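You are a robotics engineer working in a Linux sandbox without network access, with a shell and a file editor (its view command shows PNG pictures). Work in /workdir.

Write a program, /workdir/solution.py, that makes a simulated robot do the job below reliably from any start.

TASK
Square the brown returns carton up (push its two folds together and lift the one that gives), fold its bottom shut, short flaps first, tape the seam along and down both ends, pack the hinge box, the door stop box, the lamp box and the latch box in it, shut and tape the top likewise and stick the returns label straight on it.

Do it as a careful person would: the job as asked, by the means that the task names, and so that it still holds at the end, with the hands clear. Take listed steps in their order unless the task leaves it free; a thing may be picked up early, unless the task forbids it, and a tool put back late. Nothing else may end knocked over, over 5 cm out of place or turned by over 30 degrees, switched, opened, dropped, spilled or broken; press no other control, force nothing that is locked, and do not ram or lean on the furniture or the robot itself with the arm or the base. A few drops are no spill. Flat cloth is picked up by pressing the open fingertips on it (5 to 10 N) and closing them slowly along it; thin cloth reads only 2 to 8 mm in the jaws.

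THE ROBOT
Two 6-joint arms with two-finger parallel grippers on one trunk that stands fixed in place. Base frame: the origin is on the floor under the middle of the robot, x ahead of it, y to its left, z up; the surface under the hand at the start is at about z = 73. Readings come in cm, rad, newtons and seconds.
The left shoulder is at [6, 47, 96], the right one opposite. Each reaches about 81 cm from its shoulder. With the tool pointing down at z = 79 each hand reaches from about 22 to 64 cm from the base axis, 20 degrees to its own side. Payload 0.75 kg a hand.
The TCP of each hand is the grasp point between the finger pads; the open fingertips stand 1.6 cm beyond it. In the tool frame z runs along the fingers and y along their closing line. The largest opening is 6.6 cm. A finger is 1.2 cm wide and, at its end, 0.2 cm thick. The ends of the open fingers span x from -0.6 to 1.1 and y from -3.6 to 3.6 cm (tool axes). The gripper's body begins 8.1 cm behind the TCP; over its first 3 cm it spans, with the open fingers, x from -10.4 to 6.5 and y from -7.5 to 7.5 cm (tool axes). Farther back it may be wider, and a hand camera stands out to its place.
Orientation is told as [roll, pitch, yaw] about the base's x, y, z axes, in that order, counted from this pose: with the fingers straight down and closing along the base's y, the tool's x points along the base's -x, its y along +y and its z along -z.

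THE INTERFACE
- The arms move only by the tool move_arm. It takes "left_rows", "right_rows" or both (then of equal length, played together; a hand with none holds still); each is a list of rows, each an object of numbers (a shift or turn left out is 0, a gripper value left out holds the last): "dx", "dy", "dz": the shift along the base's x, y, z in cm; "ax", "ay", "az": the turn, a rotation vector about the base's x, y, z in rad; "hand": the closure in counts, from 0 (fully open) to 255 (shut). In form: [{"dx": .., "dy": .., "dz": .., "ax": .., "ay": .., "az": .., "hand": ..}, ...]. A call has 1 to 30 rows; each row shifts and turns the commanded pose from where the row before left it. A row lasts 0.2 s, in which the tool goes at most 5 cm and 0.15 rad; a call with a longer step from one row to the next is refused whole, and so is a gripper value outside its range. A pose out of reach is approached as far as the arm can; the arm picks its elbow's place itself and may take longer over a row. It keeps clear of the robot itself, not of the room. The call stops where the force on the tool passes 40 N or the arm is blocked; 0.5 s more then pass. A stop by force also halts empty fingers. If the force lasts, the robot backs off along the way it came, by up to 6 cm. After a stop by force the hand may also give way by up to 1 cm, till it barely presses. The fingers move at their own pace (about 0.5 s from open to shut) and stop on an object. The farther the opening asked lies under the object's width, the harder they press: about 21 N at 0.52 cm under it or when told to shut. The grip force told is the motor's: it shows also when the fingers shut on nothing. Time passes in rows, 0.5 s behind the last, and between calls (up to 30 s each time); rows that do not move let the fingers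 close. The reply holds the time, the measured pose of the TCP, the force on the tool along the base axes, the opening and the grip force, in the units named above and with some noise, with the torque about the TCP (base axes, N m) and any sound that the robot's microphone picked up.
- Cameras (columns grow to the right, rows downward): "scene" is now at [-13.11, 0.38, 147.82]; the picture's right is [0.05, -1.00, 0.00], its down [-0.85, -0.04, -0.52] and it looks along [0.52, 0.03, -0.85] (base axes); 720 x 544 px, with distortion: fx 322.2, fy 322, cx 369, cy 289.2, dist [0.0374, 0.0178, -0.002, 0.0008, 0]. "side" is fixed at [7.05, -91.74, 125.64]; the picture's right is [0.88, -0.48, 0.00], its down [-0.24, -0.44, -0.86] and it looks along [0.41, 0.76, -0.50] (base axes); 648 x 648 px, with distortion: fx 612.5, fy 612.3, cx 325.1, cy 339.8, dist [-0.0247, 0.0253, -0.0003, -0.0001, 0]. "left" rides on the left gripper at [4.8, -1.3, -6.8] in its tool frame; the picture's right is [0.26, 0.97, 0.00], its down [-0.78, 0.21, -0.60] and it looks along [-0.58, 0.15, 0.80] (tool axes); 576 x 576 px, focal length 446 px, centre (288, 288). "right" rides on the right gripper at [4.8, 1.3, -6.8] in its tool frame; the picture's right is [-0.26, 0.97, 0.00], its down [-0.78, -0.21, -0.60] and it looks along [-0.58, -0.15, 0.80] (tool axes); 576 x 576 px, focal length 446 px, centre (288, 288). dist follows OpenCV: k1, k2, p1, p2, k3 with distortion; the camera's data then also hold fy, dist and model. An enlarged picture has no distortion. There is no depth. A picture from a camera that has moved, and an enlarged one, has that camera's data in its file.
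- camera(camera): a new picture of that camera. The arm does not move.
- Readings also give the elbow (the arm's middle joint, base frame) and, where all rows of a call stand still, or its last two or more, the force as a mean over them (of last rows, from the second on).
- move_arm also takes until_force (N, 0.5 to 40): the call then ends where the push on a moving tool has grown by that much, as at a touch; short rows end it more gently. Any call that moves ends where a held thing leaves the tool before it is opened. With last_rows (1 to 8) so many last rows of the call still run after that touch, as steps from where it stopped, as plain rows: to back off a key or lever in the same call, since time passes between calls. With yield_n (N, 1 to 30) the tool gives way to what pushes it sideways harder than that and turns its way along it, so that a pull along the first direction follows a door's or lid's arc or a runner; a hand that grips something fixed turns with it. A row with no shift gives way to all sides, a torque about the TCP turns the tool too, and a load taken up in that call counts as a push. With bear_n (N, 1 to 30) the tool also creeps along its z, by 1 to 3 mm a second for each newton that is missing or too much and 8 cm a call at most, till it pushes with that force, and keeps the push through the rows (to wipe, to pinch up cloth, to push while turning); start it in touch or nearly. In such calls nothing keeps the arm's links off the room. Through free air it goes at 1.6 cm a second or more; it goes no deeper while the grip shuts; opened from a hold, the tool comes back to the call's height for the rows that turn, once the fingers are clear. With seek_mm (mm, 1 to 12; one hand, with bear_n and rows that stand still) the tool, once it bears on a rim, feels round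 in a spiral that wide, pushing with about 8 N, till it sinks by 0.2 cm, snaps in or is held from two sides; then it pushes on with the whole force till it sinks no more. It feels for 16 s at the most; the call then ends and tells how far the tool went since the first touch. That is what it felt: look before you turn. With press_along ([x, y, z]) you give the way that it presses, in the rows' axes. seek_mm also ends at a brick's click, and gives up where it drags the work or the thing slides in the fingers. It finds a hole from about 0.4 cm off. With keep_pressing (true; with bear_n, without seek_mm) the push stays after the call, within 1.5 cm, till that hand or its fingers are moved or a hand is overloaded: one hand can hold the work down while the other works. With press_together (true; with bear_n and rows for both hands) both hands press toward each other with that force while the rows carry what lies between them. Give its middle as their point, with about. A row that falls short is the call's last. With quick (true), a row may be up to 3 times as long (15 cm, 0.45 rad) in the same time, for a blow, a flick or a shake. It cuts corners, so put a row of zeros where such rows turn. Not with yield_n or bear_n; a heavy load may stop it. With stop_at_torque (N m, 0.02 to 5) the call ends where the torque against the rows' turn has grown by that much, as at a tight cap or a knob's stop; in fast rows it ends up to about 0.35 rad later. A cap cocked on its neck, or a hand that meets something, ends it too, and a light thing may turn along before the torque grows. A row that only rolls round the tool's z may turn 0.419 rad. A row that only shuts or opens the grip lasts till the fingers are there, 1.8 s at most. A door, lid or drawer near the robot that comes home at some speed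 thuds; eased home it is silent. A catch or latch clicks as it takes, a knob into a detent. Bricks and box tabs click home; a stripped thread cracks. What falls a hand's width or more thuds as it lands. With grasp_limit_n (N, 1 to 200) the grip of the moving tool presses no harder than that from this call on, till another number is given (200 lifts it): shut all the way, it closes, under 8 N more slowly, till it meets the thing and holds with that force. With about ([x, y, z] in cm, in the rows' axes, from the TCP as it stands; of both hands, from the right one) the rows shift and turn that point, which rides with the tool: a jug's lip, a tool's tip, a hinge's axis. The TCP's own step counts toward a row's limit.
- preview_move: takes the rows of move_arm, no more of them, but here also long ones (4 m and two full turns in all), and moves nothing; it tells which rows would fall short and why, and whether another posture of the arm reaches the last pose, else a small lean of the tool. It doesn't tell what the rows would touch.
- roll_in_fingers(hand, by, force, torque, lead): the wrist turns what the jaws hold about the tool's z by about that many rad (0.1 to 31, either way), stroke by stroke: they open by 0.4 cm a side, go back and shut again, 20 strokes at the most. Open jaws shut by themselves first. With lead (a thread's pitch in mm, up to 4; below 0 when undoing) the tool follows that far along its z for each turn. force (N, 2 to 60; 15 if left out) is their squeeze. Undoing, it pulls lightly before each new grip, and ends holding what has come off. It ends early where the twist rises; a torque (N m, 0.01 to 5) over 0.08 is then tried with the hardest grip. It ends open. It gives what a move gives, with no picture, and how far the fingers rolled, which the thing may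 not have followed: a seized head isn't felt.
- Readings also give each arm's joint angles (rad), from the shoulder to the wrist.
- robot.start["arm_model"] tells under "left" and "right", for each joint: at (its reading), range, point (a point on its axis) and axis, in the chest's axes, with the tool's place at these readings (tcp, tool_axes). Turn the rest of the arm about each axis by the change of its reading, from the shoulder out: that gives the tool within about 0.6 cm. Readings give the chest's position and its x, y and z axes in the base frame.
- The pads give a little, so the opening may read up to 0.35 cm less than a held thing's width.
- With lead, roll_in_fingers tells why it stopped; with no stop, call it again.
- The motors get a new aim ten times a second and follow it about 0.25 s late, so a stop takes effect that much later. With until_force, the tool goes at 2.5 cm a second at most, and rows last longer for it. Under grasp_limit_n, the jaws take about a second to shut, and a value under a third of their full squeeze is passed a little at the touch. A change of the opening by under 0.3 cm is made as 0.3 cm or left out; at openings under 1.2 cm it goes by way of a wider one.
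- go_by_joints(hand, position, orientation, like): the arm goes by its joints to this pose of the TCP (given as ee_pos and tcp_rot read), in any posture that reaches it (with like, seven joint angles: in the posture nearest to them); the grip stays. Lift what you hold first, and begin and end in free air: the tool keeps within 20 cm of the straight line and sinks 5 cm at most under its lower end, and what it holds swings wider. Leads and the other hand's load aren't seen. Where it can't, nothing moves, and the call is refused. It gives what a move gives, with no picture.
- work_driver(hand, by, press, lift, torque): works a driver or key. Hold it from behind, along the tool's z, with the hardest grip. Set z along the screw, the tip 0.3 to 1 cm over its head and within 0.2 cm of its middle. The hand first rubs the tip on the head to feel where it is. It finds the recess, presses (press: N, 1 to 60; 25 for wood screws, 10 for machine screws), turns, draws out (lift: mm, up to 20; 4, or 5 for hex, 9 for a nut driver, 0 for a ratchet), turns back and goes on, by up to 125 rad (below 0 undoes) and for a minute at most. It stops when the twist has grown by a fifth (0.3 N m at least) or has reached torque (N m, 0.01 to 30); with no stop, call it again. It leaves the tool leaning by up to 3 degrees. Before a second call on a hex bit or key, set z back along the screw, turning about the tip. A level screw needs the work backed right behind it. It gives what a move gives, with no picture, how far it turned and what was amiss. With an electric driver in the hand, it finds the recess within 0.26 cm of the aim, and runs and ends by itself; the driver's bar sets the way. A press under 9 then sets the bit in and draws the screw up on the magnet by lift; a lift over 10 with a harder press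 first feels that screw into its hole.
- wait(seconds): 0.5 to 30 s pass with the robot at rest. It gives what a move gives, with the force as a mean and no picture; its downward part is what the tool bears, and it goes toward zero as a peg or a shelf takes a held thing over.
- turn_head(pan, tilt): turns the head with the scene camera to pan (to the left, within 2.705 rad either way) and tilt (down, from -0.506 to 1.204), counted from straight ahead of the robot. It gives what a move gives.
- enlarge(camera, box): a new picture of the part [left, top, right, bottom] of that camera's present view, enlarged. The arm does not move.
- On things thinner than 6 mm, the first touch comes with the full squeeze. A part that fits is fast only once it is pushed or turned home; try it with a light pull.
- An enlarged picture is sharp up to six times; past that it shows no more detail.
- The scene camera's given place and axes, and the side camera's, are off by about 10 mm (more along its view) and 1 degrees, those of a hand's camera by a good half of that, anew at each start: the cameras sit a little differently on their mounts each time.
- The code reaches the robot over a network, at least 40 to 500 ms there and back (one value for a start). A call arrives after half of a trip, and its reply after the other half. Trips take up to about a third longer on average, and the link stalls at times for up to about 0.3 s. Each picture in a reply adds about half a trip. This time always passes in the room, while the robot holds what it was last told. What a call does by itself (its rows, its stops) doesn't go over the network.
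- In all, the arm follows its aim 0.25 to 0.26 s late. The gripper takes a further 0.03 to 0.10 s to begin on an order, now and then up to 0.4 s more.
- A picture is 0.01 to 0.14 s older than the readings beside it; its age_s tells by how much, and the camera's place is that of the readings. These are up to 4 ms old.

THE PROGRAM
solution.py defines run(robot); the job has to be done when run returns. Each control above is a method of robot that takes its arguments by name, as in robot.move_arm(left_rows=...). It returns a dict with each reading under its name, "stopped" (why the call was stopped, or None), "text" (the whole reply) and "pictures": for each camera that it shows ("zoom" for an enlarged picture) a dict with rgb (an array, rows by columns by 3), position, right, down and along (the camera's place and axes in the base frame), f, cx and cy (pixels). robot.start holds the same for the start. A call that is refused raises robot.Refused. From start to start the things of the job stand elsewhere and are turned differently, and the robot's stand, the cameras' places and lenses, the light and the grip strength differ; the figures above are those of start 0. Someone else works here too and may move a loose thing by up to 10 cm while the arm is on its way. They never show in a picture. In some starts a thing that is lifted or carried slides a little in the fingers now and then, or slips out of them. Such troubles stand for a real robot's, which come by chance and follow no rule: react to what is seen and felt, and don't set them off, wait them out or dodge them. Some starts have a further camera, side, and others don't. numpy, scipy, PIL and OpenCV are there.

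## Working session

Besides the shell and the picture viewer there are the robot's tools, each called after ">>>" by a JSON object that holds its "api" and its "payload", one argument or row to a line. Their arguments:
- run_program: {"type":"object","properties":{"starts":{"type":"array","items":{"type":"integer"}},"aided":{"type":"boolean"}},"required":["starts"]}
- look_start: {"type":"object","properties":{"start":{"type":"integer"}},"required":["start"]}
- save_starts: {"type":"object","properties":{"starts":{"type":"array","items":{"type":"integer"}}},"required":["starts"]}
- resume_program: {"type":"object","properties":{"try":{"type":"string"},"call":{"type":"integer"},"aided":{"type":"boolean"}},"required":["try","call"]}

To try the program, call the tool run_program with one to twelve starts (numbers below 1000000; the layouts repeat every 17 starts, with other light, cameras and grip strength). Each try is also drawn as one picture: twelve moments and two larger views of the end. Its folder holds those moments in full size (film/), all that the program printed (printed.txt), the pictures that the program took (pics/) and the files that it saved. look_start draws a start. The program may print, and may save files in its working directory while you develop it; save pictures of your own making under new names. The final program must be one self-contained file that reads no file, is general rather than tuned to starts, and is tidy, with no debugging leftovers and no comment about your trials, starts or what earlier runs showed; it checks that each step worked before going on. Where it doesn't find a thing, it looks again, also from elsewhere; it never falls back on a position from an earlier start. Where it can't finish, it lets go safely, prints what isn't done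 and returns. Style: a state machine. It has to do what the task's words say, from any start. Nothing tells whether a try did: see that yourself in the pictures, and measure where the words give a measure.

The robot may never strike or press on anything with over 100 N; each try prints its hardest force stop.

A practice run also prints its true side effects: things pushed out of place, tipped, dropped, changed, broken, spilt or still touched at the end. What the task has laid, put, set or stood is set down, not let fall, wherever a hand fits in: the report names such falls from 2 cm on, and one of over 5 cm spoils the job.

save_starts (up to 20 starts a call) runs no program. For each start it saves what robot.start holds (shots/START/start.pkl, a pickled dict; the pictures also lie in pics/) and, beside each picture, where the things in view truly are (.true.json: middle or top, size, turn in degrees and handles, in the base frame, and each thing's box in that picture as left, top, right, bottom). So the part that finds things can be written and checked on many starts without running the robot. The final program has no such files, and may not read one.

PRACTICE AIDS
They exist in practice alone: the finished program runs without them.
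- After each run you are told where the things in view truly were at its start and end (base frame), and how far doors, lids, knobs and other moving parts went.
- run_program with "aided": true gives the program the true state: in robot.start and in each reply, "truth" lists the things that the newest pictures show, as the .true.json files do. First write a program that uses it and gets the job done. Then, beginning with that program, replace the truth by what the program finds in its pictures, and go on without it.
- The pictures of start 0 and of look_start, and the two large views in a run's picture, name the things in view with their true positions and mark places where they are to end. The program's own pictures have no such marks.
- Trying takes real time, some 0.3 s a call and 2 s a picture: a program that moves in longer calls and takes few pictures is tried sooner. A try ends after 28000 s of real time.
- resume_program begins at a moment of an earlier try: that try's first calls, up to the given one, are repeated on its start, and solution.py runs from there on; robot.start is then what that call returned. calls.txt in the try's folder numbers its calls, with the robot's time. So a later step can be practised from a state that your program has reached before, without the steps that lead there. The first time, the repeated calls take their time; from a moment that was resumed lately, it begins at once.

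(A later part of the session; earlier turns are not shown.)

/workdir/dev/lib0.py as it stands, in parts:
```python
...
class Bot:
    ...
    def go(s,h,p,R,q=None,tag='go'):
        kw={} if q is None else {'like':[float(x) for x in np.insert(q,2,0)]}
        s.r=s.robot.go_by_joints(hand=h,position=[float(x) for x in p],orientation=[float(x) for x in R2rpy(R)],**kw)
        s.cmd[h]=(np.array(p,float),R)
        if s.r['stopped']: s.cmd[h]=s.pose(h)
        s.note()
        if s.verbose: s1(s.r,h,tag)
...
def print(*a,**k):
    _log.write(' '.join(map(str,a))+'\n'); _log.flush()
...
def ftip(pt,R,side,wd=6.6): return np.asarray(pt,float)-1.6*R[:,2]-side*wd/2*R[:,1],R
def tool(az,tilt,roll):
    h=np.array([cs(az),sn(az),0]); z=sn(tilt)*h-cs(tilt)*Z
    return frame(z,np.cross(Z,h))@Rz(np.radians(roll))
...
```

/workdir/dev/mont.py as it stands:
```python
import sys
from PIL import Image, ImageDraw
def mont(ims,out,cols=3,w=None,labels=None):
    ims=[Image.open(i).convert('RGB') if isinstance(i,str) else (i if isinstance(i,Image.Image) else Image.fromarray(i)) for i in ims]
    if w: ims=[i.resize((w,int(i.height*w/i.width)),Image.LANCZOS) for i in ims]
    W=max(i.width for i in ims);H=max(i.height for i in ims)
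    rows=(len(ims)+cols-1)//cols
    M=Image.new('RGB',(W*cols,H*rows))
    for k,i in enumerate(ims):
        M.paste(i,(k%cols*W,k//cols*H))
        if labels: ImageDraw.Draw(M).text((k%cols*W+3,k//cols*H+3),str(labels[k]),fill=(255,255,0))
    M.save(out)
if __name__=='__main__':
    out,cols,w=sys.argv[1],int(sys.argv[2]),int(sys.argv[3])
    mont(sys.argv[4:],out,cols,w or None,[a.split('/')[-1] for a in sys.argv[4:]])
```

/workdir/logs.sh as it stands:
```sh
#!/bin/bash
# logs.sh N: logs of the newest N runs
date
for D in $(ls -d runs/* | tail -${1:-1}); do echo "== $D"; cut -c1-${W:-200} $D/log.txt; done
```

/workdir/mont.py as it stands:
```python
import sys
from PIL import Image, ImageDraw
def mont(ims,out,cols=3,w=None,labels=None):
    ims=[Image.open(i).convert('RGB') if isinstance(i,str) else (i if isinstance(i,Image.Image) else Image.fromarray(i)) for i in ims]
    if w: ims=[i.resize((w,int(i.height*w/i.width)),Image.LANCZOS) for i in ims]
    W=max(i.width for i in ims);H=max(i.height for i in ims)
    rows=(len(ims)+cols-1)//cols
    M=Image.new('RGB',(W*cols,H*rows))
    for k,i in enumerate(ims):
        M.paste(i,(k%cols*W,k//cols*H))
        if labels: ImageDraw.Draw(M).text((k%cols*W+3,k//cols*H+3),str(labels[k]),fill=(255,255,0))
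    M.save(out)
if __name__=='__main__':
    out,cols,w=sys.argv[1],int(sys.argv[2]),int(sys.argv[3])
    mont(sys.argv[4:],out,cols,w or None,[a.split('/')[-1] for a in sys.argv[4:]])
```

View /workdir/v/a.png

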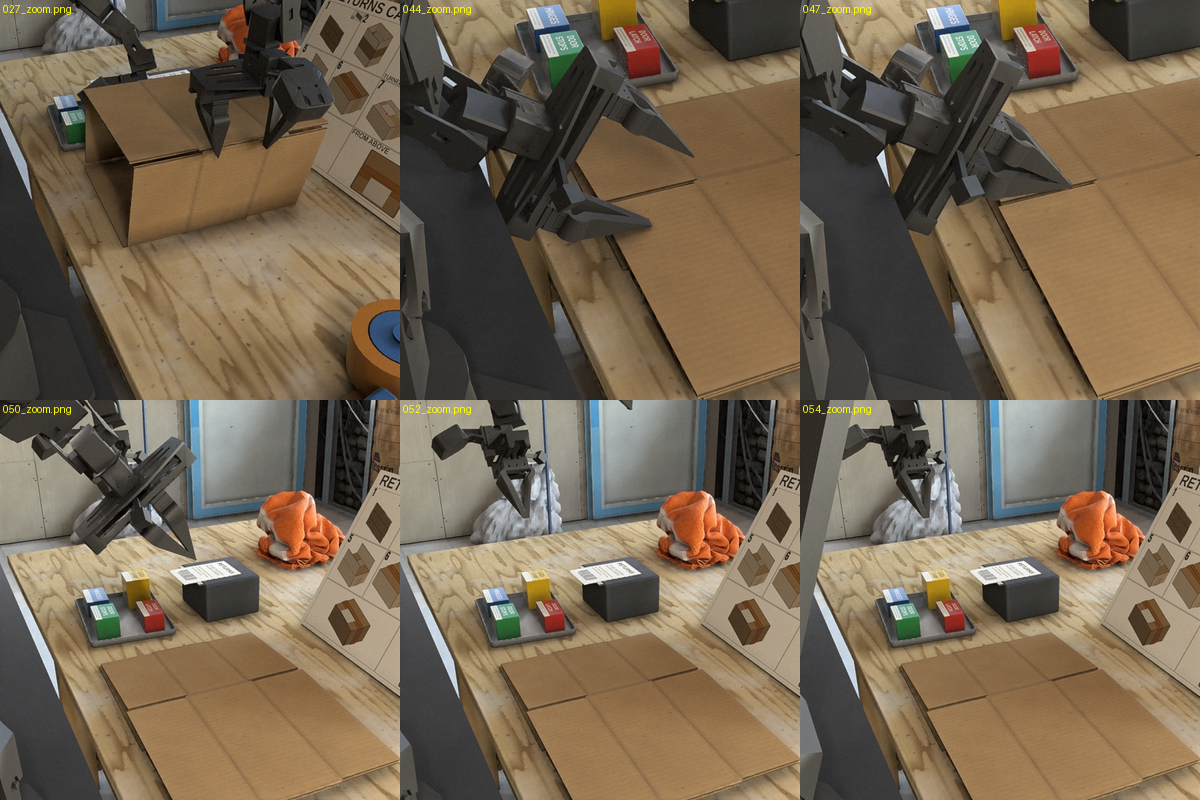

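```bash
cd /workdir && cat > dev/e1.py <<'EOF'
def run(robot):
    b=Bot(robot); b.verbose=False
    def pv(h,way):
        rows=[dict(zip(('dx','dy','dz','ax','ay','az'),map(float,np.r_[d,a]))) for d,a,n in b.rows(h,way,99,9)]
        return robot.preview_move(**{h+'_rows':rows})
    for tilt in(35,45,50,55,60,70):
        R=tool(0,tilt,-90); lo=lambda pt:ftip(pt,R,-np.sign(R[2,1]))
        b.go('right',*lo([45,-20,92]))
        r=pv('right',[lo([42,-20,74.8])]+[lo([x,-20,74.8]) for x in np.arange(40,20,-1)])
        print(tilt,r['text'][:260])
    print(r.keys())
EOF
cat dev/lib0.py dev/e1.py > solution.py
```

```text
(no output)
```

>>> {"api": "resume_program", "payload": {
  "try": "020_start14",
  "call": 25
}}

```text
start 14: the program ran to its end; ended at 42 s after 12 calls; force stops 0; side effects: none; picture: runs/021_start14/film.png
truly, at the start (base frame, cm): brown returns carton middle [42.0, -11.8, 73.2], turned -90.0 degrees; hinge box middle [32.9, 24.1, 74.9], turned -95.0 degrees; brown returns carton inside top [37.5, -11.8, 81.8], turned -90.0 degrees; door stop box middle [31.9, 13.9, 75.4], turned -95.0 degrees; lamp box middle [40.7, 23.3, 76.3], turned -95.0 degrees; latch box middle [39.9, 13.1, 75.1], turned -95.0 degrees; returns label middle [51.9, 15.7, 80.5], turned -90.0 degrees; brown returns carton left bottom flap middle [33.0, -8.3, 73.9], turned to 0.0 degrees (shut 90.0, open 0.0); brown returns carton front bottom flap middle [32.6, -11.8, 73.2], turned to 0.0 degrees (shut 90.0, open 0.0); brown returns carton left wall middle [42.0, -8.3, 73.9], turned to 2.0 degrees (shut 90.0, open 0.0); brown returns carton back bottom flap middle [32.6, -28.8, 74.2], turned to 0.0 degrees (shut 90.0, open 0.0); brown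 returns carton back wall middle [42.0, -28.8, 74.2], turned to 178.0 degrees (shut 90.0, open 0.0); brown returns carton left top flap middle [51.0, -8.3, 73.9], turned to 0.0 degrees (shut 90.0, open 0.0); brown returns carton front top flap middle [51.4, -11.8, 73.2], turned to 0.0 degrees (shut 90.0, open 0.0); brown returns carton right bottom flap middle [33.0, -32.3, 73.5], turned to -0.0 degrees (shut 90.0, open 0.0); spares tray middle [36.4, 18.5, 73.6], turned -95.0 degrees
truly, at the end (base frame, cm): brown returns carton middle [40.8, -9.6, 73.2], turned -92.0 degrees; hinge box middle [32.9, 24.1, 74.9], turned -95.0 degrees; brown returns carton inside top [36.3, -9.4, 81.8], turned -92.0 degrees; door stop box middle [31.9, 13.9, 75.4], turned -95.0 degrees; lamp box middle [40.7, 23.3, 76.3], turned -95.0 degrees; latch box middle [39.9, 13.1, 75.1], turned -95.0 degrees; returns label middle [51.9, 15.7, 80.5], turned -90.0 degrees; brown returns carton back wall middle [40.3, -25.9, 78.3], turned to 163.7 degrees (shut 90.0, open 0.0); brown returns carton back top flap middle [49.6, -26.2, 78.3], turned to 0.0 degrees (shut 90.0, open 0.0); brown returns carton right top flap middle [49.1, -30.0, 75.6], turned to 0.4 degrees (shut 90.0, open 0.0); brown returns carton right wall middle [40.1, -29.8, 75.6], turned to 16.3 degrees (shut 90.0, open 0.0); brown returns carton back bottom flap middle [30.9, -25.6, 78.3], turned to 0.0 degrees (shut 90.0, open 0.0); spares tray middle [36.4, 18.5, 73.6], turned -95.0 degrees; brown returns carton left top flap middle [49.9, -6.0, 76.0], turned to -0.2 degrees (shut 90.0, open 0.0); brown returns carton left wall middle [40.9, -5.7, 75.9], turned to 16.3 degrees (shut 90.0, open 0.0); brown returns carton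 front top flap middle [50.1, -9.9, 73.2], turned to 0.5 degrees (shut 90.0, open 0.0)
truly, parts that move: brown returns carton left bottom flap turns from 90 (shut) to 0 (open) degrees: 0 at the start, 0 to 0.1 on the way, 0.1 at the end; brown returns carton front bottom flap turns from 90 (shut) to 0 (open) degrees: 0 at the start, 0 to 0 on the way, 0 at the end; brown returns carton left wall turns from 90 (shut) to 0 (open) degrees: 2 at the start, 2 to 69.9 on the way, 16.3 at the end; brown returns carton back bottom flap turns from 90 (shut) to 0 (open) degrees: 0 at the start, 0 to 0 on the way, 0 at the end; brown returns carton back wall turns from 90 (shut) to 0 (open) degrees: 178 at the start, 110.1 to 178 on the way, 163.7 at the end; brown returns carton left top flap turns from 90 (shut) to 0 (open) degrees: 0 at the start, -0.2 to 0 on the way, -0.2 at the end; brown returns carton front top flap turns from 90 (shut) to 0 (open) degrees: 0 at the start, 0 to 0.6 on the way, 0.5 at the end; brown returns carton right bottom flap turns from 90 (shut) to 0 (open) degrees: -0 at the start, -0 to -0 on the way, -0 at the end
```

```bash
cd /workdir && W=300 ./logs.sh; sed -n 18,30p runs/020_start14/calls.txt | tr '\n' ';'
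```

```text
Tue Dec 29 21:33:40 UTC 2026
== runs/021_start14
35 right hand would fall short: row 15, 16, 17, 18, 19, 20, 21 (row 15: the arm would meet the robot's body; short by 0.8 cm and 0.0 rad; no clear posture reaches the last pose from here)
45 right hand would fall short: row 14, 15, 16, 17, 18, 19, 20, 21 (row 14: the arm would meet the robot's body; short by 0.7 cm and 0.0 rad; no clear posture reaches the last pose from here)
50 right hand would fall short: row 14, 15, 16, 17, 18, 19, 20, 21 (row 14: the arm would meet the robot's body; short by 1.1 cm and 0.0 rad; no clear posture reaches the last pose from here)
55 right hand would fall short: row 12, 13, 14, 15, 16, 17, 18, 19, 20, 21 (row 12: the arm would meet the robot's body; short by 0.8 cm and 0.0 rad; no clear posture reaches the last pose from here)
60 right hand would fall short: row 9, 10, 11, 12, 13, 14, 15, 16, 17, 18, 19, 20, 21 (row 9: the arm would meet the robot's body; short by 0.7 cm and 0.0 rad; no clear posture reaches the last pose from here)
70 right hand would fall short: row 4, 5, 6, 7, 8, 9, 10, 11, 12, 13, 14, 15, 16, 17, 18, 19, 20, 21 (row 4: the arm would meet the robot's body; short by 0.7 cm and 0.0 rad; no clear posture reaches the last pose from here)
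dict_keys(['stopped', 'text', 'right hand would fall short', 'pictures'])
18 24.1 s camera;19 24.2 s camera;20 28.2 s move_arm;21 28.2 s camera;22 28.3 s enlarge;23 31.7 s move_arm;24 34.5 s move_arm;25 34.5 s camera;26 34.6 s camera;27 37.0 s go_by_joints;28 38.1 s move_arm;29 38.9 s move_arm;30 39.6 s move_arm;
```

```bash
cd /workdir && ls && cat dev/lib0.py
```

```text
dev
last.sh
logs.sh
mont.py
pics
runs
shots
solution.py
start0
v
import numpy as np, cv2, json, pickle
from scipy.spatial.transform import Rotation as Rot
np.set_printoptions(precision=2,suppress=True,linewidth=200)
DOWN=np.diag([-1.,1,-1])
def rv(v): return Rot.from_rotvec(v).as_matrix()
def rpy2R(r): return Rot.from_euler('xyz',r).as_matrix()@DOWN
def R2rpy(R): return Rot.from_matrix(R@DOWN).as_euler('xyz')
def unit(v):
    v=np.asarray(v,float); return v/np.linalg.norm(v)
def pose(r,h): return np.array(r[h+'_ee_pos']),rpy2R(r[h+'_tcp_rot'])
def show(r,tag=''):
    s=f"{tag} t={r['t']} stop={r['stopped']}"
    for h in('left','right'):
        s+=f"\n   {h[0]} p{r[h+'_ee_pos']} r{r[h+'_tcp_rot']} F{r[h+'_force']} T{r[h+'_ft_torque']} w{r[h+'_gripper_width']} g{r[h+'_grasp_force']}"
    print(s)
def proj(c,P):
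    P=np.atleast_2d(P)-c['position']
    x=P@c['right'];y=P@c['down'];z=P@c['along']
    x=x/z;y=y/z
    if 'dist' in c:
        k1,k2,p1,p2,k3=c['dist'];r2=x*x+y*y;g=1+k1*r2+k2*r2*r2+k3*r2**3
        x,y=x*g+2*p1*x*y+p2*(r2+2*x*x),y*g+p1*(r2+2*y*y)+2*p2*x*y
    return np.stack([c['f']*x+c['cx'],c.get('fy',c['f'])*y+c['cy']],-1)
def zoom(robot,cam,P,rad,c=None):
    c=c or robot.start['pictures'][cam]
    uv=proj(c,P)[0]; s=c['f']*rad/np.linalg.norm(np.array(P)-c['position'])
    H,W=c['rgb'].shape[:2]
    return robot.enlarge(camera=cam,box=[int(max(0,uv[0]-s)),int(max(0,uv[1]-s)),int(min(W,uv[0]+s)),int(min(H,uv[1]+s))])
def s1(r,h,tag=''):
    print(f"{tag} t={r['t']} {h[0]} p{r[h+'_ee_pos']} r{r[h+'_tcp_rot']} F{r[h+'_force']} T{r[h+'_ft_torque']} w{r[h+'_gripper_width']} g{r[h+'_grasp_force']} {(r['stopped'] or '')[11:75]}")
SH={'left':np.array([6,47,96.]),'right':np.array([6,-47,96.])}
QLO=np.array([-3.05,-1.81,0.035,-3.05,-1.83,-3.05]);QHI=np.array([3.05,1.22,3.10,3.05,2.19,3.05])
def Rz(a): return rv([0,0,a])
def Ry(a): return rv([0,a,0])
def Rx(a): return rv([a,0,0])
def fk(h,q):
    s=1 if h=='right' else -1
    A=Rz(s*q[0])@Ry(q[1]); e=SH[h]+A@[6,0,30.]
    B=A@Ry(q[2]); w=e+B@[0,0,30.]
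    R=B@Rz(s*q[3])@Ry(q[4])@Rz(s*q[5])
    return w+20*R[:,2],R,e,w
def ik(h,p,R):
    s=1 if h=='right' else -1
    w=np.asarray(p)-20*R[:,2]-SH[h]; d=np.linalg.norm(w); L=30.594
    if d>L+30-0.02: return []
    q1=np.arctan2(w[1],w[0]); el=np.arctan2(np.hypot(w[0],w[1]),w[2])
    q2=el-np.arccos(np.clip((L*L+d*d-900)/(2*L*d),-1,1))-0.1974
    q3=np.pi-np.arccos(np.clip((L*L+900-d*d)/(2*L*30),-1,1))+0.1974
    M=(Rz(q1)@Ry(q2+q3)).T@R
    out=[]
    for sg in(1,-1):
        q5=sg*np.arccos(np.clip(M[2,2],-1,1))
        q4=np.arctan2(sg*M[1,2],sg*M[0,2]); q6=np.arctan2(sg*M[2,1],-sg*M[2,0])
        q=np.array([s*q1,q2,q3,s*q4,q5,s*q6])
        if (q>QLO).all() and (q<QHI).all(): out.append(q)
    return out
def q6(r,h): return np.delete(np.array(r[h+'_joint angles']),2)
def frame(z,y):
    z=unit(z); y=np.asarray(y,float); y=unit(y-z*(y@z)); return np.stack([np.cross(y,z),y,z],1)
def lg(R): return Rot.from_matrix(R).as_rotvec()
class Bot:
    def __init__(s,robot):
        s.robot=robot; r=robot.start
        if 'left_ee_pos' not in r: r=robot.wait(seconds=0.5)
        s.r=r; s.cmd={h:pose(r,h) for h in SH}; s.side=None; s.verbose=True
    def pose(s,h): return pose(s.r,h)
    def rows(s,h,way,v,w):
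        p,R=s.cmd[h]; out=[]
        for p1,R1 in way:
            p1=p if p1 is None else np.asarray(p1,float); R1=R if R1 is None else R1
            a=lg(R1@R.T); n=max(1,int(np.ceil(max(np.linalg.norm(p1-p)/v,np.linalg.norm(a)/w)-1e-6)))
            out.append((p1-p,a,n)); p,R=p1,R1
        return out
    def move(s,left=None,right=None,v=2.5,w=0.1,tag='',still=0,**kw):
        ways={h:x for h,x in(('left',left),('right',right)) if x is not None}
        ways={h:([x] if isinstance(x,tuple) else x) for h,x in ways.items()}
        seg={h:s.rows(h,x,v,w) for h,x in ways.items()}
        m=max(len(x) for x in seg.values()); rows={h:[] for h in seg}
        for i in range(m):
            n=max(x[i][2] for x in seg.values() if i<len(x))
            for h,x in seg.items():
                d,a=(x[i][0],x[i][1]) if i<len(x) else (np.zeros(3),np.zeros(3))
                rows[h]+=[np.r_[d/n,a/n]]*n
        for h in rows: rows[h]+=[np.zeros(6)]*still
        N=len(next(iter(rows.values())))
        for i in range(0,N,30):
            s.r=s.robot.move_arm(**{h+'_rows':[dict(zip(('dx','dy','dz','ax','ay','az'),map(float,x))) for x in rr[i:i+30]] for h,rr in rows.items()},**kw)
            for h,rr in rows.items():
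                p,R=s.cmd[h]
                for x in rr[i:i+30]: p=p+x[:3]; R=rv(x[3:])@R
                s.cmd[h]=(p,R)
                if s.r['stopped'] or 'bear_n' in kw or 'yield_n' in kw: s.cmd[h]=s.pose(h)
            s.note()
            if s.r['stopped']: break
        if s.verbose:
            for h in rows: s1(s.r,h,tag)
            ex=[l for l in s.r['text'].split('\n') if not l.startswith(('t:','left_','right_','chest','head','left joints','right joints','stopped'))]
            if ex: print('    !',ex)
        return s.r['stopped']
    def by(s,h,d,**kw): return s.move(**{h:(s.cmd[h][0]+np.asarray(d,float),None)},**kw)
    def go(s,h,p,R,q=None,tag='go'):
        kw={} if q is None else {'like':[float(x) for x in np.insert(q,2,0)]}
        s.r=s.robot.go_by_joints(hand=h,position=[float(x) for x in p],orientation=[float(x) for x in R2rpy(R)],**kw)
        s.cmd[h]=(np.array(p,float),R)
        if s.r['stopped']: s.cmd[h]=s.pose(h)
        s.note()
        if s.verbose: s1(s.r,h,tag)
    def note(s):
        with open('hist.pkl','ab') as f: pickle.dump((dict(s.cmd),{k:v for k,v in s.r.items() if k not in('pictures','text')}),f)
    def reach(s,left=None,right=None,tol=0.2,n=3,**kw):
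        goal={h:x for h,x in(('left',left),('right',right)) if x is not None}
        vb=s.verbose; s.verbose=False; s.move(**goal,**kw)
        for i in range(n):
            fix={h:(s.cmd[h][0]+p-s.pose(h)[0],None) for h,(p,R) in goal.items() if np.linalg.norm(p-s.pose(h)[0])>tol}
            if not fix: break
            s.move(**fix)
        s.verbose=vb
        for h in goal:
            if vb: s1(s.r,h,kw.get('tag','')+f' reach{i} {s.pose(h)[0]-goal[h][0]}')
    def grip(s,h,c,n=1,**kw):
        s.r=s.robot.move_arm(**{h+'_rows':[{'hand':c}]*n},**kw)
        if s.verbose: s1(s.r,h,'grip')
    def wait(s,t=0.5): s.r=s.robot.wait(seconds=t)
    def snap(s,P=None,rad=20,cam='side'):
        if P is None: return s.robot.camera(camera=cam)
        if cam=='side':
            if s.side is None: s.side=s.robot.start.get('pictures',{}).get('side') or s.robot.camera(camera='side')['pictures']['side']
            c=s.side
        else:
            if getattr(s,'scene',None) is None: s.scene=s.robot.camera(camera='scene')['pictures']['scene']
            c=s.scene
        return zoom(s.robot,cam,P,rad,c)
def tr(r,names=None):
    T={t['name'].replace('brown returns carton','C'):t for t in r.get('truth',[])}
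    out=[]
    for n,t in T.items():
        if names and not any(k in n for k in names): continue
        if 'moves' in t: out.append(''.join(w[0].upper() if i==0 else w[0] for i,w in enumerate(n[2:].split()[:2]))+f":{t['now']:.0f}")
        elif 'inside' not in n: out.append(f"{n}:{t['centre']} y{t['yaw']} t{t['tilt']} z{t['foot_top_z']} {t.get('handles','')}")
    print('   T',' '.join(sorted(out))); return T
_log=open('log.txt','w')
def print(*a,**k):
    _log.write(' '.join(map(str,a))+'\n'); _log.flush()
X,Y,Z=np.eye(3)
ROLLER=np.array([23.5,-2.7,0])
def gun_R(d,th):
    th=np.radians(th); d=unit(d); u=np.cos(th)*d-np.sin(th)*Z; w=np.cross(Z,d); return np.stack([u,np.cross(w,u),w],1)
def gun_tool(c,G,al,tcp=(4.5,0,-0.7)):
    a=np.radians(al); u,v,w=G.T
    return np.asarray(c)+G@(np.array(tcp)-ROLLER),frame(np.cos(a)*u-np.sin(a)*w,v)
def tip(pt,R): return np.asarray(pt,float)-1.6*R[:,2],R
def sn(a): return np.sin(np.radians(a))
def cs(a): return np.cos(np.radians(a))
def ftip(pt,R,side,wd=6.6): return np.asarray(pt,float)-1.6*R[:,2]-side*wd/2*R[:,1],R
def tool(az,tilt,roll):
    h=np.array([cs(az),sn(az),0]); z=sn(tilt)*h-cs(tilt)*Z
    return frame(z,np.cross(Z,h))@Rz(np.radians(roll))
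def cart(T):
    C=np.array(T['C']['centre']); C[2]=73; e=Rz(np.radians(T['C']['yaw']))@X
    return C,e,np.cross(Z,e),T['C']['yaw']
def tru(r): return {t['name'].replace('brown returns carton','C'):t for t in r.get('truth',[])}
def ang(r):
    T=tru(r)
    for k in('C left wall','C right wall'):
        if k in T: return T[k]['now']
    return 180-T['C back wall']['now'] if 'C back wall' in T else None
def bye(robot): robot.turn_head(pan=2.5,tilt=-0.4)
def follow(h,q,poses):
    "smallest distance to a joint limit along the path from posture q; None where it cannot be followed"
    m=9; p,R=fk(h,q)[:2]
    for p1,R1 in poses:
        a=lg(R1@R.T); n=int(max(np.linalg.norm(p1-p)/1.5,np.linalg.norm(a)/0.05))+1
        for f in np.arange(1,n+1)/n:
            s=ik(h,p+(p1-p)*f,rv(a*f)@R)
            if not s: return None
            q1=min(s,key=lambda x:abs(x-q).max())
            if abs(q1-q).max()>0.9: return None
            q=q1; m=min(m,(q-QLO).min(),(QHI-q).min())
        p,R=p1,R1
    return m
def gop(b,h,poses,tag='gop'):
    c=[(follow(h,q,poses[1:]),i,q) for i,q in enumerate(ik(h,*poses[0]))]
    print(tag,h,[(m if m is None else round(m,2),q) for m,i,q in c])
    c=[x for x in c if x[0] is not None]
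    b.go(h,*poses[0],q=max(c)[2],tag=tag)
```

```bash
cd /workdir && cat dev/e1.py && cat dev/geo.py && cat last.sh && cat logs.sh && ls runs && cat runs/021_start14/calls.txt
```

```text
def run(robot):
    b=Bot(robot); b.verbose=False
    def pv(h,way):
        rows=[dict(zip(('dx','dy','dz','ax','ay','az'),map(float,np.r_[d,a]))) for d,a,n in b.rows(h,way,99,9)]
        return robot.preview_move(**{h+'_rows':rows})
    for tilt in(35,45,50,55,60,70):
        R=tool(0,tilt,-90); lo=lambda pt:ftip(pt,R,-np.sign(R[2,1]))
        b.go('right',*lo([45,-20,92]))
        r=pv('right',[lo([42,-20,74.8])]+[lo([x,-20,74.8]) for x in np.arange(40,20,-1)])
        print(tilt,r['text'][:260])
    print(r.keys())
import numpy as np, cv2, itertools
from scipy.spatial import ConvexHull
import builtins
_src=open('/workdir/dev/lib0.py').read().replace("_log=open('log.txt','w')","").replace("def print(*a,**k):","def _p(*a,**k):")
exec(_src)
def boxpts(lo,hi): return np.array(list(itertools.product(*zip(lo,hi))),float)
def grip_parts(h,wd=0):
    P={}
    for s in(1,-1):
        a=wd/2
        P['f%d'%s]=np.array([[x,s*y,z] for z,xs,ys in((1.6,(-0.5,0.7),(a,a+0.2)),(-5.3,(-2.7,2.7),(a+0.45,a+2.4)),(-8.1,(-2,2),(a+0.6,a+2.4))) for x in xs for y in ys])
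    P['rail']=boxpts([-3.6,-7.5,-10.7],[3,7.5,-8.1])
    sg=1 if h=='right' else -1
    P['cam']=np.array([[5.2+dx,sg*1.4+y,-7.9+dz] for dx,dz in((1.3,0),(0,1.3),(-1.3,0),(0,-1.3)) for y in(-1.1,1.1)])
    P['d405']=np.array([[x,y,z] for x,z in((-10.4,-9.5),(-11.6,-12),(-7,-14.5),(-4,-14),(-4,-11.5)) for y in(-2.2,2.2)])
    P['wrist']=boxpts([-3.3,-3.3,-21.5],[3.3,3.3,-10.7])
    return P
def link(a,b,r):
    d=unit(b-a); s=unit(np.cross(d,[0,0,1.])) if abs(d[2])<.99 else X; t=np.cross(d,s)
    return np.array([p+i*r*s+j*r*t for p in(a,b) for i in(-1,1) for j in(-1,1)])
def arm_parts(h,p,R,wd=0):
    P={h[0]+'.'+k:p+v@R.T for k,v in grip_parts(h,wd).items()}
    q=ik(h,p,R)
    if q:
        _,_,e,w=fk(h,q[0]); P[h[0]+'.fore']=link(e,w,2.6); P[h[0]+'.upper']=link(SH[h],e,2.6)
    return P
def gun_parts(c,G):
    a=np.linspace(0,2*np.pi,14,endpoint=False); cyl=lambda u,v,r,w0,w1:np.array([[u+r*np.cos(t),v+r*np.sin(t),w] for t in a for w in(w0,w1)])
    P={'handle':boxpts([-6,-1,-1.6],[6,1,1.6]),'roll':cyl(13.3,3.25,5.3,-2.6,2.6),'roller':cyl(23.5,-2.7,1.2,-2.6,2.6),
       'blade':boxpts([22.1,-1.4,-2.5],[22.5,-0.2,2.5]),'plate':np.array([[u,v,w] for u,v in((4,-1.3),(4,3.7),(14,5),(23.5,-2),(23.5,-3.4),(19,-2.3)) for w in(-2.9,-2.7)])}
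    return {'g.'+k:np.asarray(c)+(v-ROLLER)@G.T for k,v in P.items()}
def obb(c,size,yaw): return np.asarray(c)+boxpts(-np.array(size)/2,np.array(size)/2)@Rz(np.radians(yaw)).T
def dist(A,B):
    "distance between two convex hulls (Gilbert iterations), 0 when they overlap"
    v=A.mean(0)-B.mean(0)
    for _ in range(80):
        w=A[np.argmin(A@v)]-B[np.argmax(B@v)]; d=v-w; dd=d@d
        if v@v<1e-4 : return 0.
        if v@d<=2e-3*(v@v) or dd<1e-9: break
        v=v-min(1,(v@d)/dd)*d
    n=unit(v); return max(0.,(A@n).min()-(B@n).max())
def clear(PA,PB,skip=(),top=3,lim=6):
    out=[]
    for a,A in PA.items():
        for b,B in PB.items():
            if any(i in a and j in b for i,j in skip): continue
            gap=np.maximum(A.min(0)-B.max(0),B.min(0)-A.max(0)).max()
            if gap<lim: out.append((round(dist(A,B),1),a,b))
    return sorted(out)[:top]
WORLD={'table':boxpts([22,-75,68],[100,55,73]),'plat':boxpts([-20,-62,70],[17,62,83.3])}
def draw(parts,az,el,centre=(38,-20,90),s=6,size=(520,460)):
    f=-np.array([cs(el)*cs(az),cs(el)*sn(az),sn(el)]); r=unit(np.cross(f,Z)); d=np.cross(f,r)
    im=np.full((size[1],size[0],3),255,np.uint8); zb=np.full(im.shape[:2],1e9); yy,xx=np.mgrid[:size[1],:size[0]]
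    col={'l':(90,160,90),'r':(100,120,200),'g':(230,140,40),'c':(190,150,100),'t':(235,225,200),'p':(120,120,120)}
    for k,V in parts.items():
        H=ConvexHull(V,qhull_options='QJ'); Q=(V-centre)@np.stack([r,d,f],1); Q[:,:2]=Q[:,:2]*s+np.array(size)/2
        for t,eq in zip(H.simplices,H.equations):
            if eq[:3]@f>=-1e-3: continue
            m=np.zeros(zb.shape,np.uint8); cv2.fillConvexPoly(m,np.round(Q[t,:2]).astype(np.int32),1)
            try: co=np.linalg.solve(np.c_[Q[t,:2],np.ones(3)],Q[t,2])
            except Exception: continue
            z=np.clip(co[0]*xx+co[1]*yy+co[2],Q[t,2].min(),Q[t,2].max()); m=(m>0)&(z<zb); zb[m]=z[m]
            im[m]=np.array(col.get(k[0],(200,80,160)))*(0.65+0.35*eq[:3]@unit([-.4,-.3,.85]))
    return im
def carton_parts(C,e,H=10.1,long=(0,0),short=(0,0),under=False):
    "upright carton; C = middle of its floor; flap angles 0 = straight up, 90 = shut"
    n=np.cross(Z,e); F=np.stack([e,n,Z],1); top=H+(8.5 if under else 0); P={}
    for s in(1,-1):
        P['c.lw%d'%s]=boxpts([-12,s*8.5-.17,0],[12,s*8.5+.17,top]); P['c.sw%d'%s]=boxpts([s*12-.17,-8.5,0],[s*12+.17,8.5,top-.3])
        a=long[s<0]; P['c.lf%d'%s]=np.array([[x,s*(8.5-l*sn(a)+t*cs(a)),top+l*cs(a)+t*sn(a)] for x in(-11.8,11.8) for l in(0,8.5) for t in(-.17,.17)])
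        a=short[s<0]; P['c.sf%d'%s]=np.array([[s*(12-l*sn(a)+t*cs(a)),y,top-.35+l*cs(a)+t*sn(a)] for y in(-8.1,8.1) for l in(0,8.5) for t in(-.17,.17)])
    return {k:np.asarray(C)+v@F.T for k,v in P.items()}
def slab(o,a,b,t=0.17):
    nn=unit(np.cross(a,b)); return np.array([o+i*a+j*b+k*t*nn for i in(0,1) for j in(0,1) for k in(-1,1)])
def carton(C,e,n,th=90,**fl):
    "C = middle of the front wall, e left->right, n bottom->top; flaps Lb,Rb,Fb,Bb,Lt.. in degrees inward"
    C=np.asarray(C,float); m=np.cross(e,n); d=cs(th)*e+sn(th)*m; di=sn(th)*e-cs(th)*m
    W={'F':(C-12*e,24*e,m,5.05),'B':(C-12*e+17*d,24*e,-m,5.05),'L':(C-12*e,17*d,di,4.7),'R':(C+12*e,17*d,-di,4.7)}; P={}
    for k,(o,a,i,hh) in W.items():
        P['c.%sw'%k]=slab(o-hh*n,a,2*hh*n); u=unit(a)
        for s,t in((-1,'b'),(1,'t')):
            an=fl.get(k+t,0); P['c.'+k+t]=slab(o+s*hh*n+0.35*u,a-0.7*u,8.5*(cs(an)*s*n+sn(an)*i))
    return P
def tool(az,tilt,roll):
    "az: heading of the tool's z (deg), tilt from straight down; roll 0: closing level with D405 up, 180: hand camera up, +-90: closing upright"
    h=np.array([cs(az),sn(az),0]); z=sn(tilt)*h-cs(tilt)*Z
    return frame(z,np.cross(Z,h))@Rz(np.radians(roll))
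#!/bin/bash
# last.sh [cols] [width]: print log of the newest run and montage its pictures
D=$(ls -d runs/* | tail -1); echo $D; date
[ -z "$Q" ] && cut -c1-${W:-200} $(find $D -name log.txt)
F=$(ls $D/pics/*.png | grep "${G:-zoom}"); [ -n "$F" ] && python3 mont.py v/a.png ${1:-4} ${2:-480} $F
#!/bin/bash
# logs.sh N: logs of the newest N runs
date
for D in $(ls -d runs/* | tail -${1:-1}); do echo "== $D"; cut -c1-${W:-200} $D/log.txt; done
002_start0
003_start0
004_start0
005_start0
006_start0
007_start0
008_start0
009_start0
010_start0
011_start0
012_start0
013_start0
014_start0
015_start15
016_start14
016_start15
017_start14
018_start14
019_start14
020_start14
021_start14
1 1.2 s move_arm
2 4.5 s go_by_joints
3 6.2 s go_by_joints
4 7.9 s move_arm
5 8.7 s move_arm
6 10.4 s move_arm
7 12.6 s move_arm
8 13.7 s move_arm
9 14.9 s move_arm
10 16.1 s move_arm
11 17.4 s move_arm
12 19.0 s move_arm
13 19.0 s enlarge
14 20.2 s move_arm
15 21.4 s move_arm
16 22.7 s move_arm
17 24.1 s move_arm
18 24.1 s camera
19 24.2 s camera
20 28.2 s move_arm
21 28.2 s camera
22 28.3 s enlarge
23 31.7 s move_arm
24 34.5 s move_arm
25 34.5 s camera
26 36.9 s go_by_joints
27 36.9 s preview_move
28 38.0 s go_by_joints
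29 38.1 s preview_move
30 39.1 s go_by_joints
31 39.1 s preview_move
32 40.1 s go_by_joints
33 40.1 s preview_move
34 41.1 s go_by_joints
35 41.1 s preview_move
36 42.2 s go_by_joints
37 42.2 s preview_move
```

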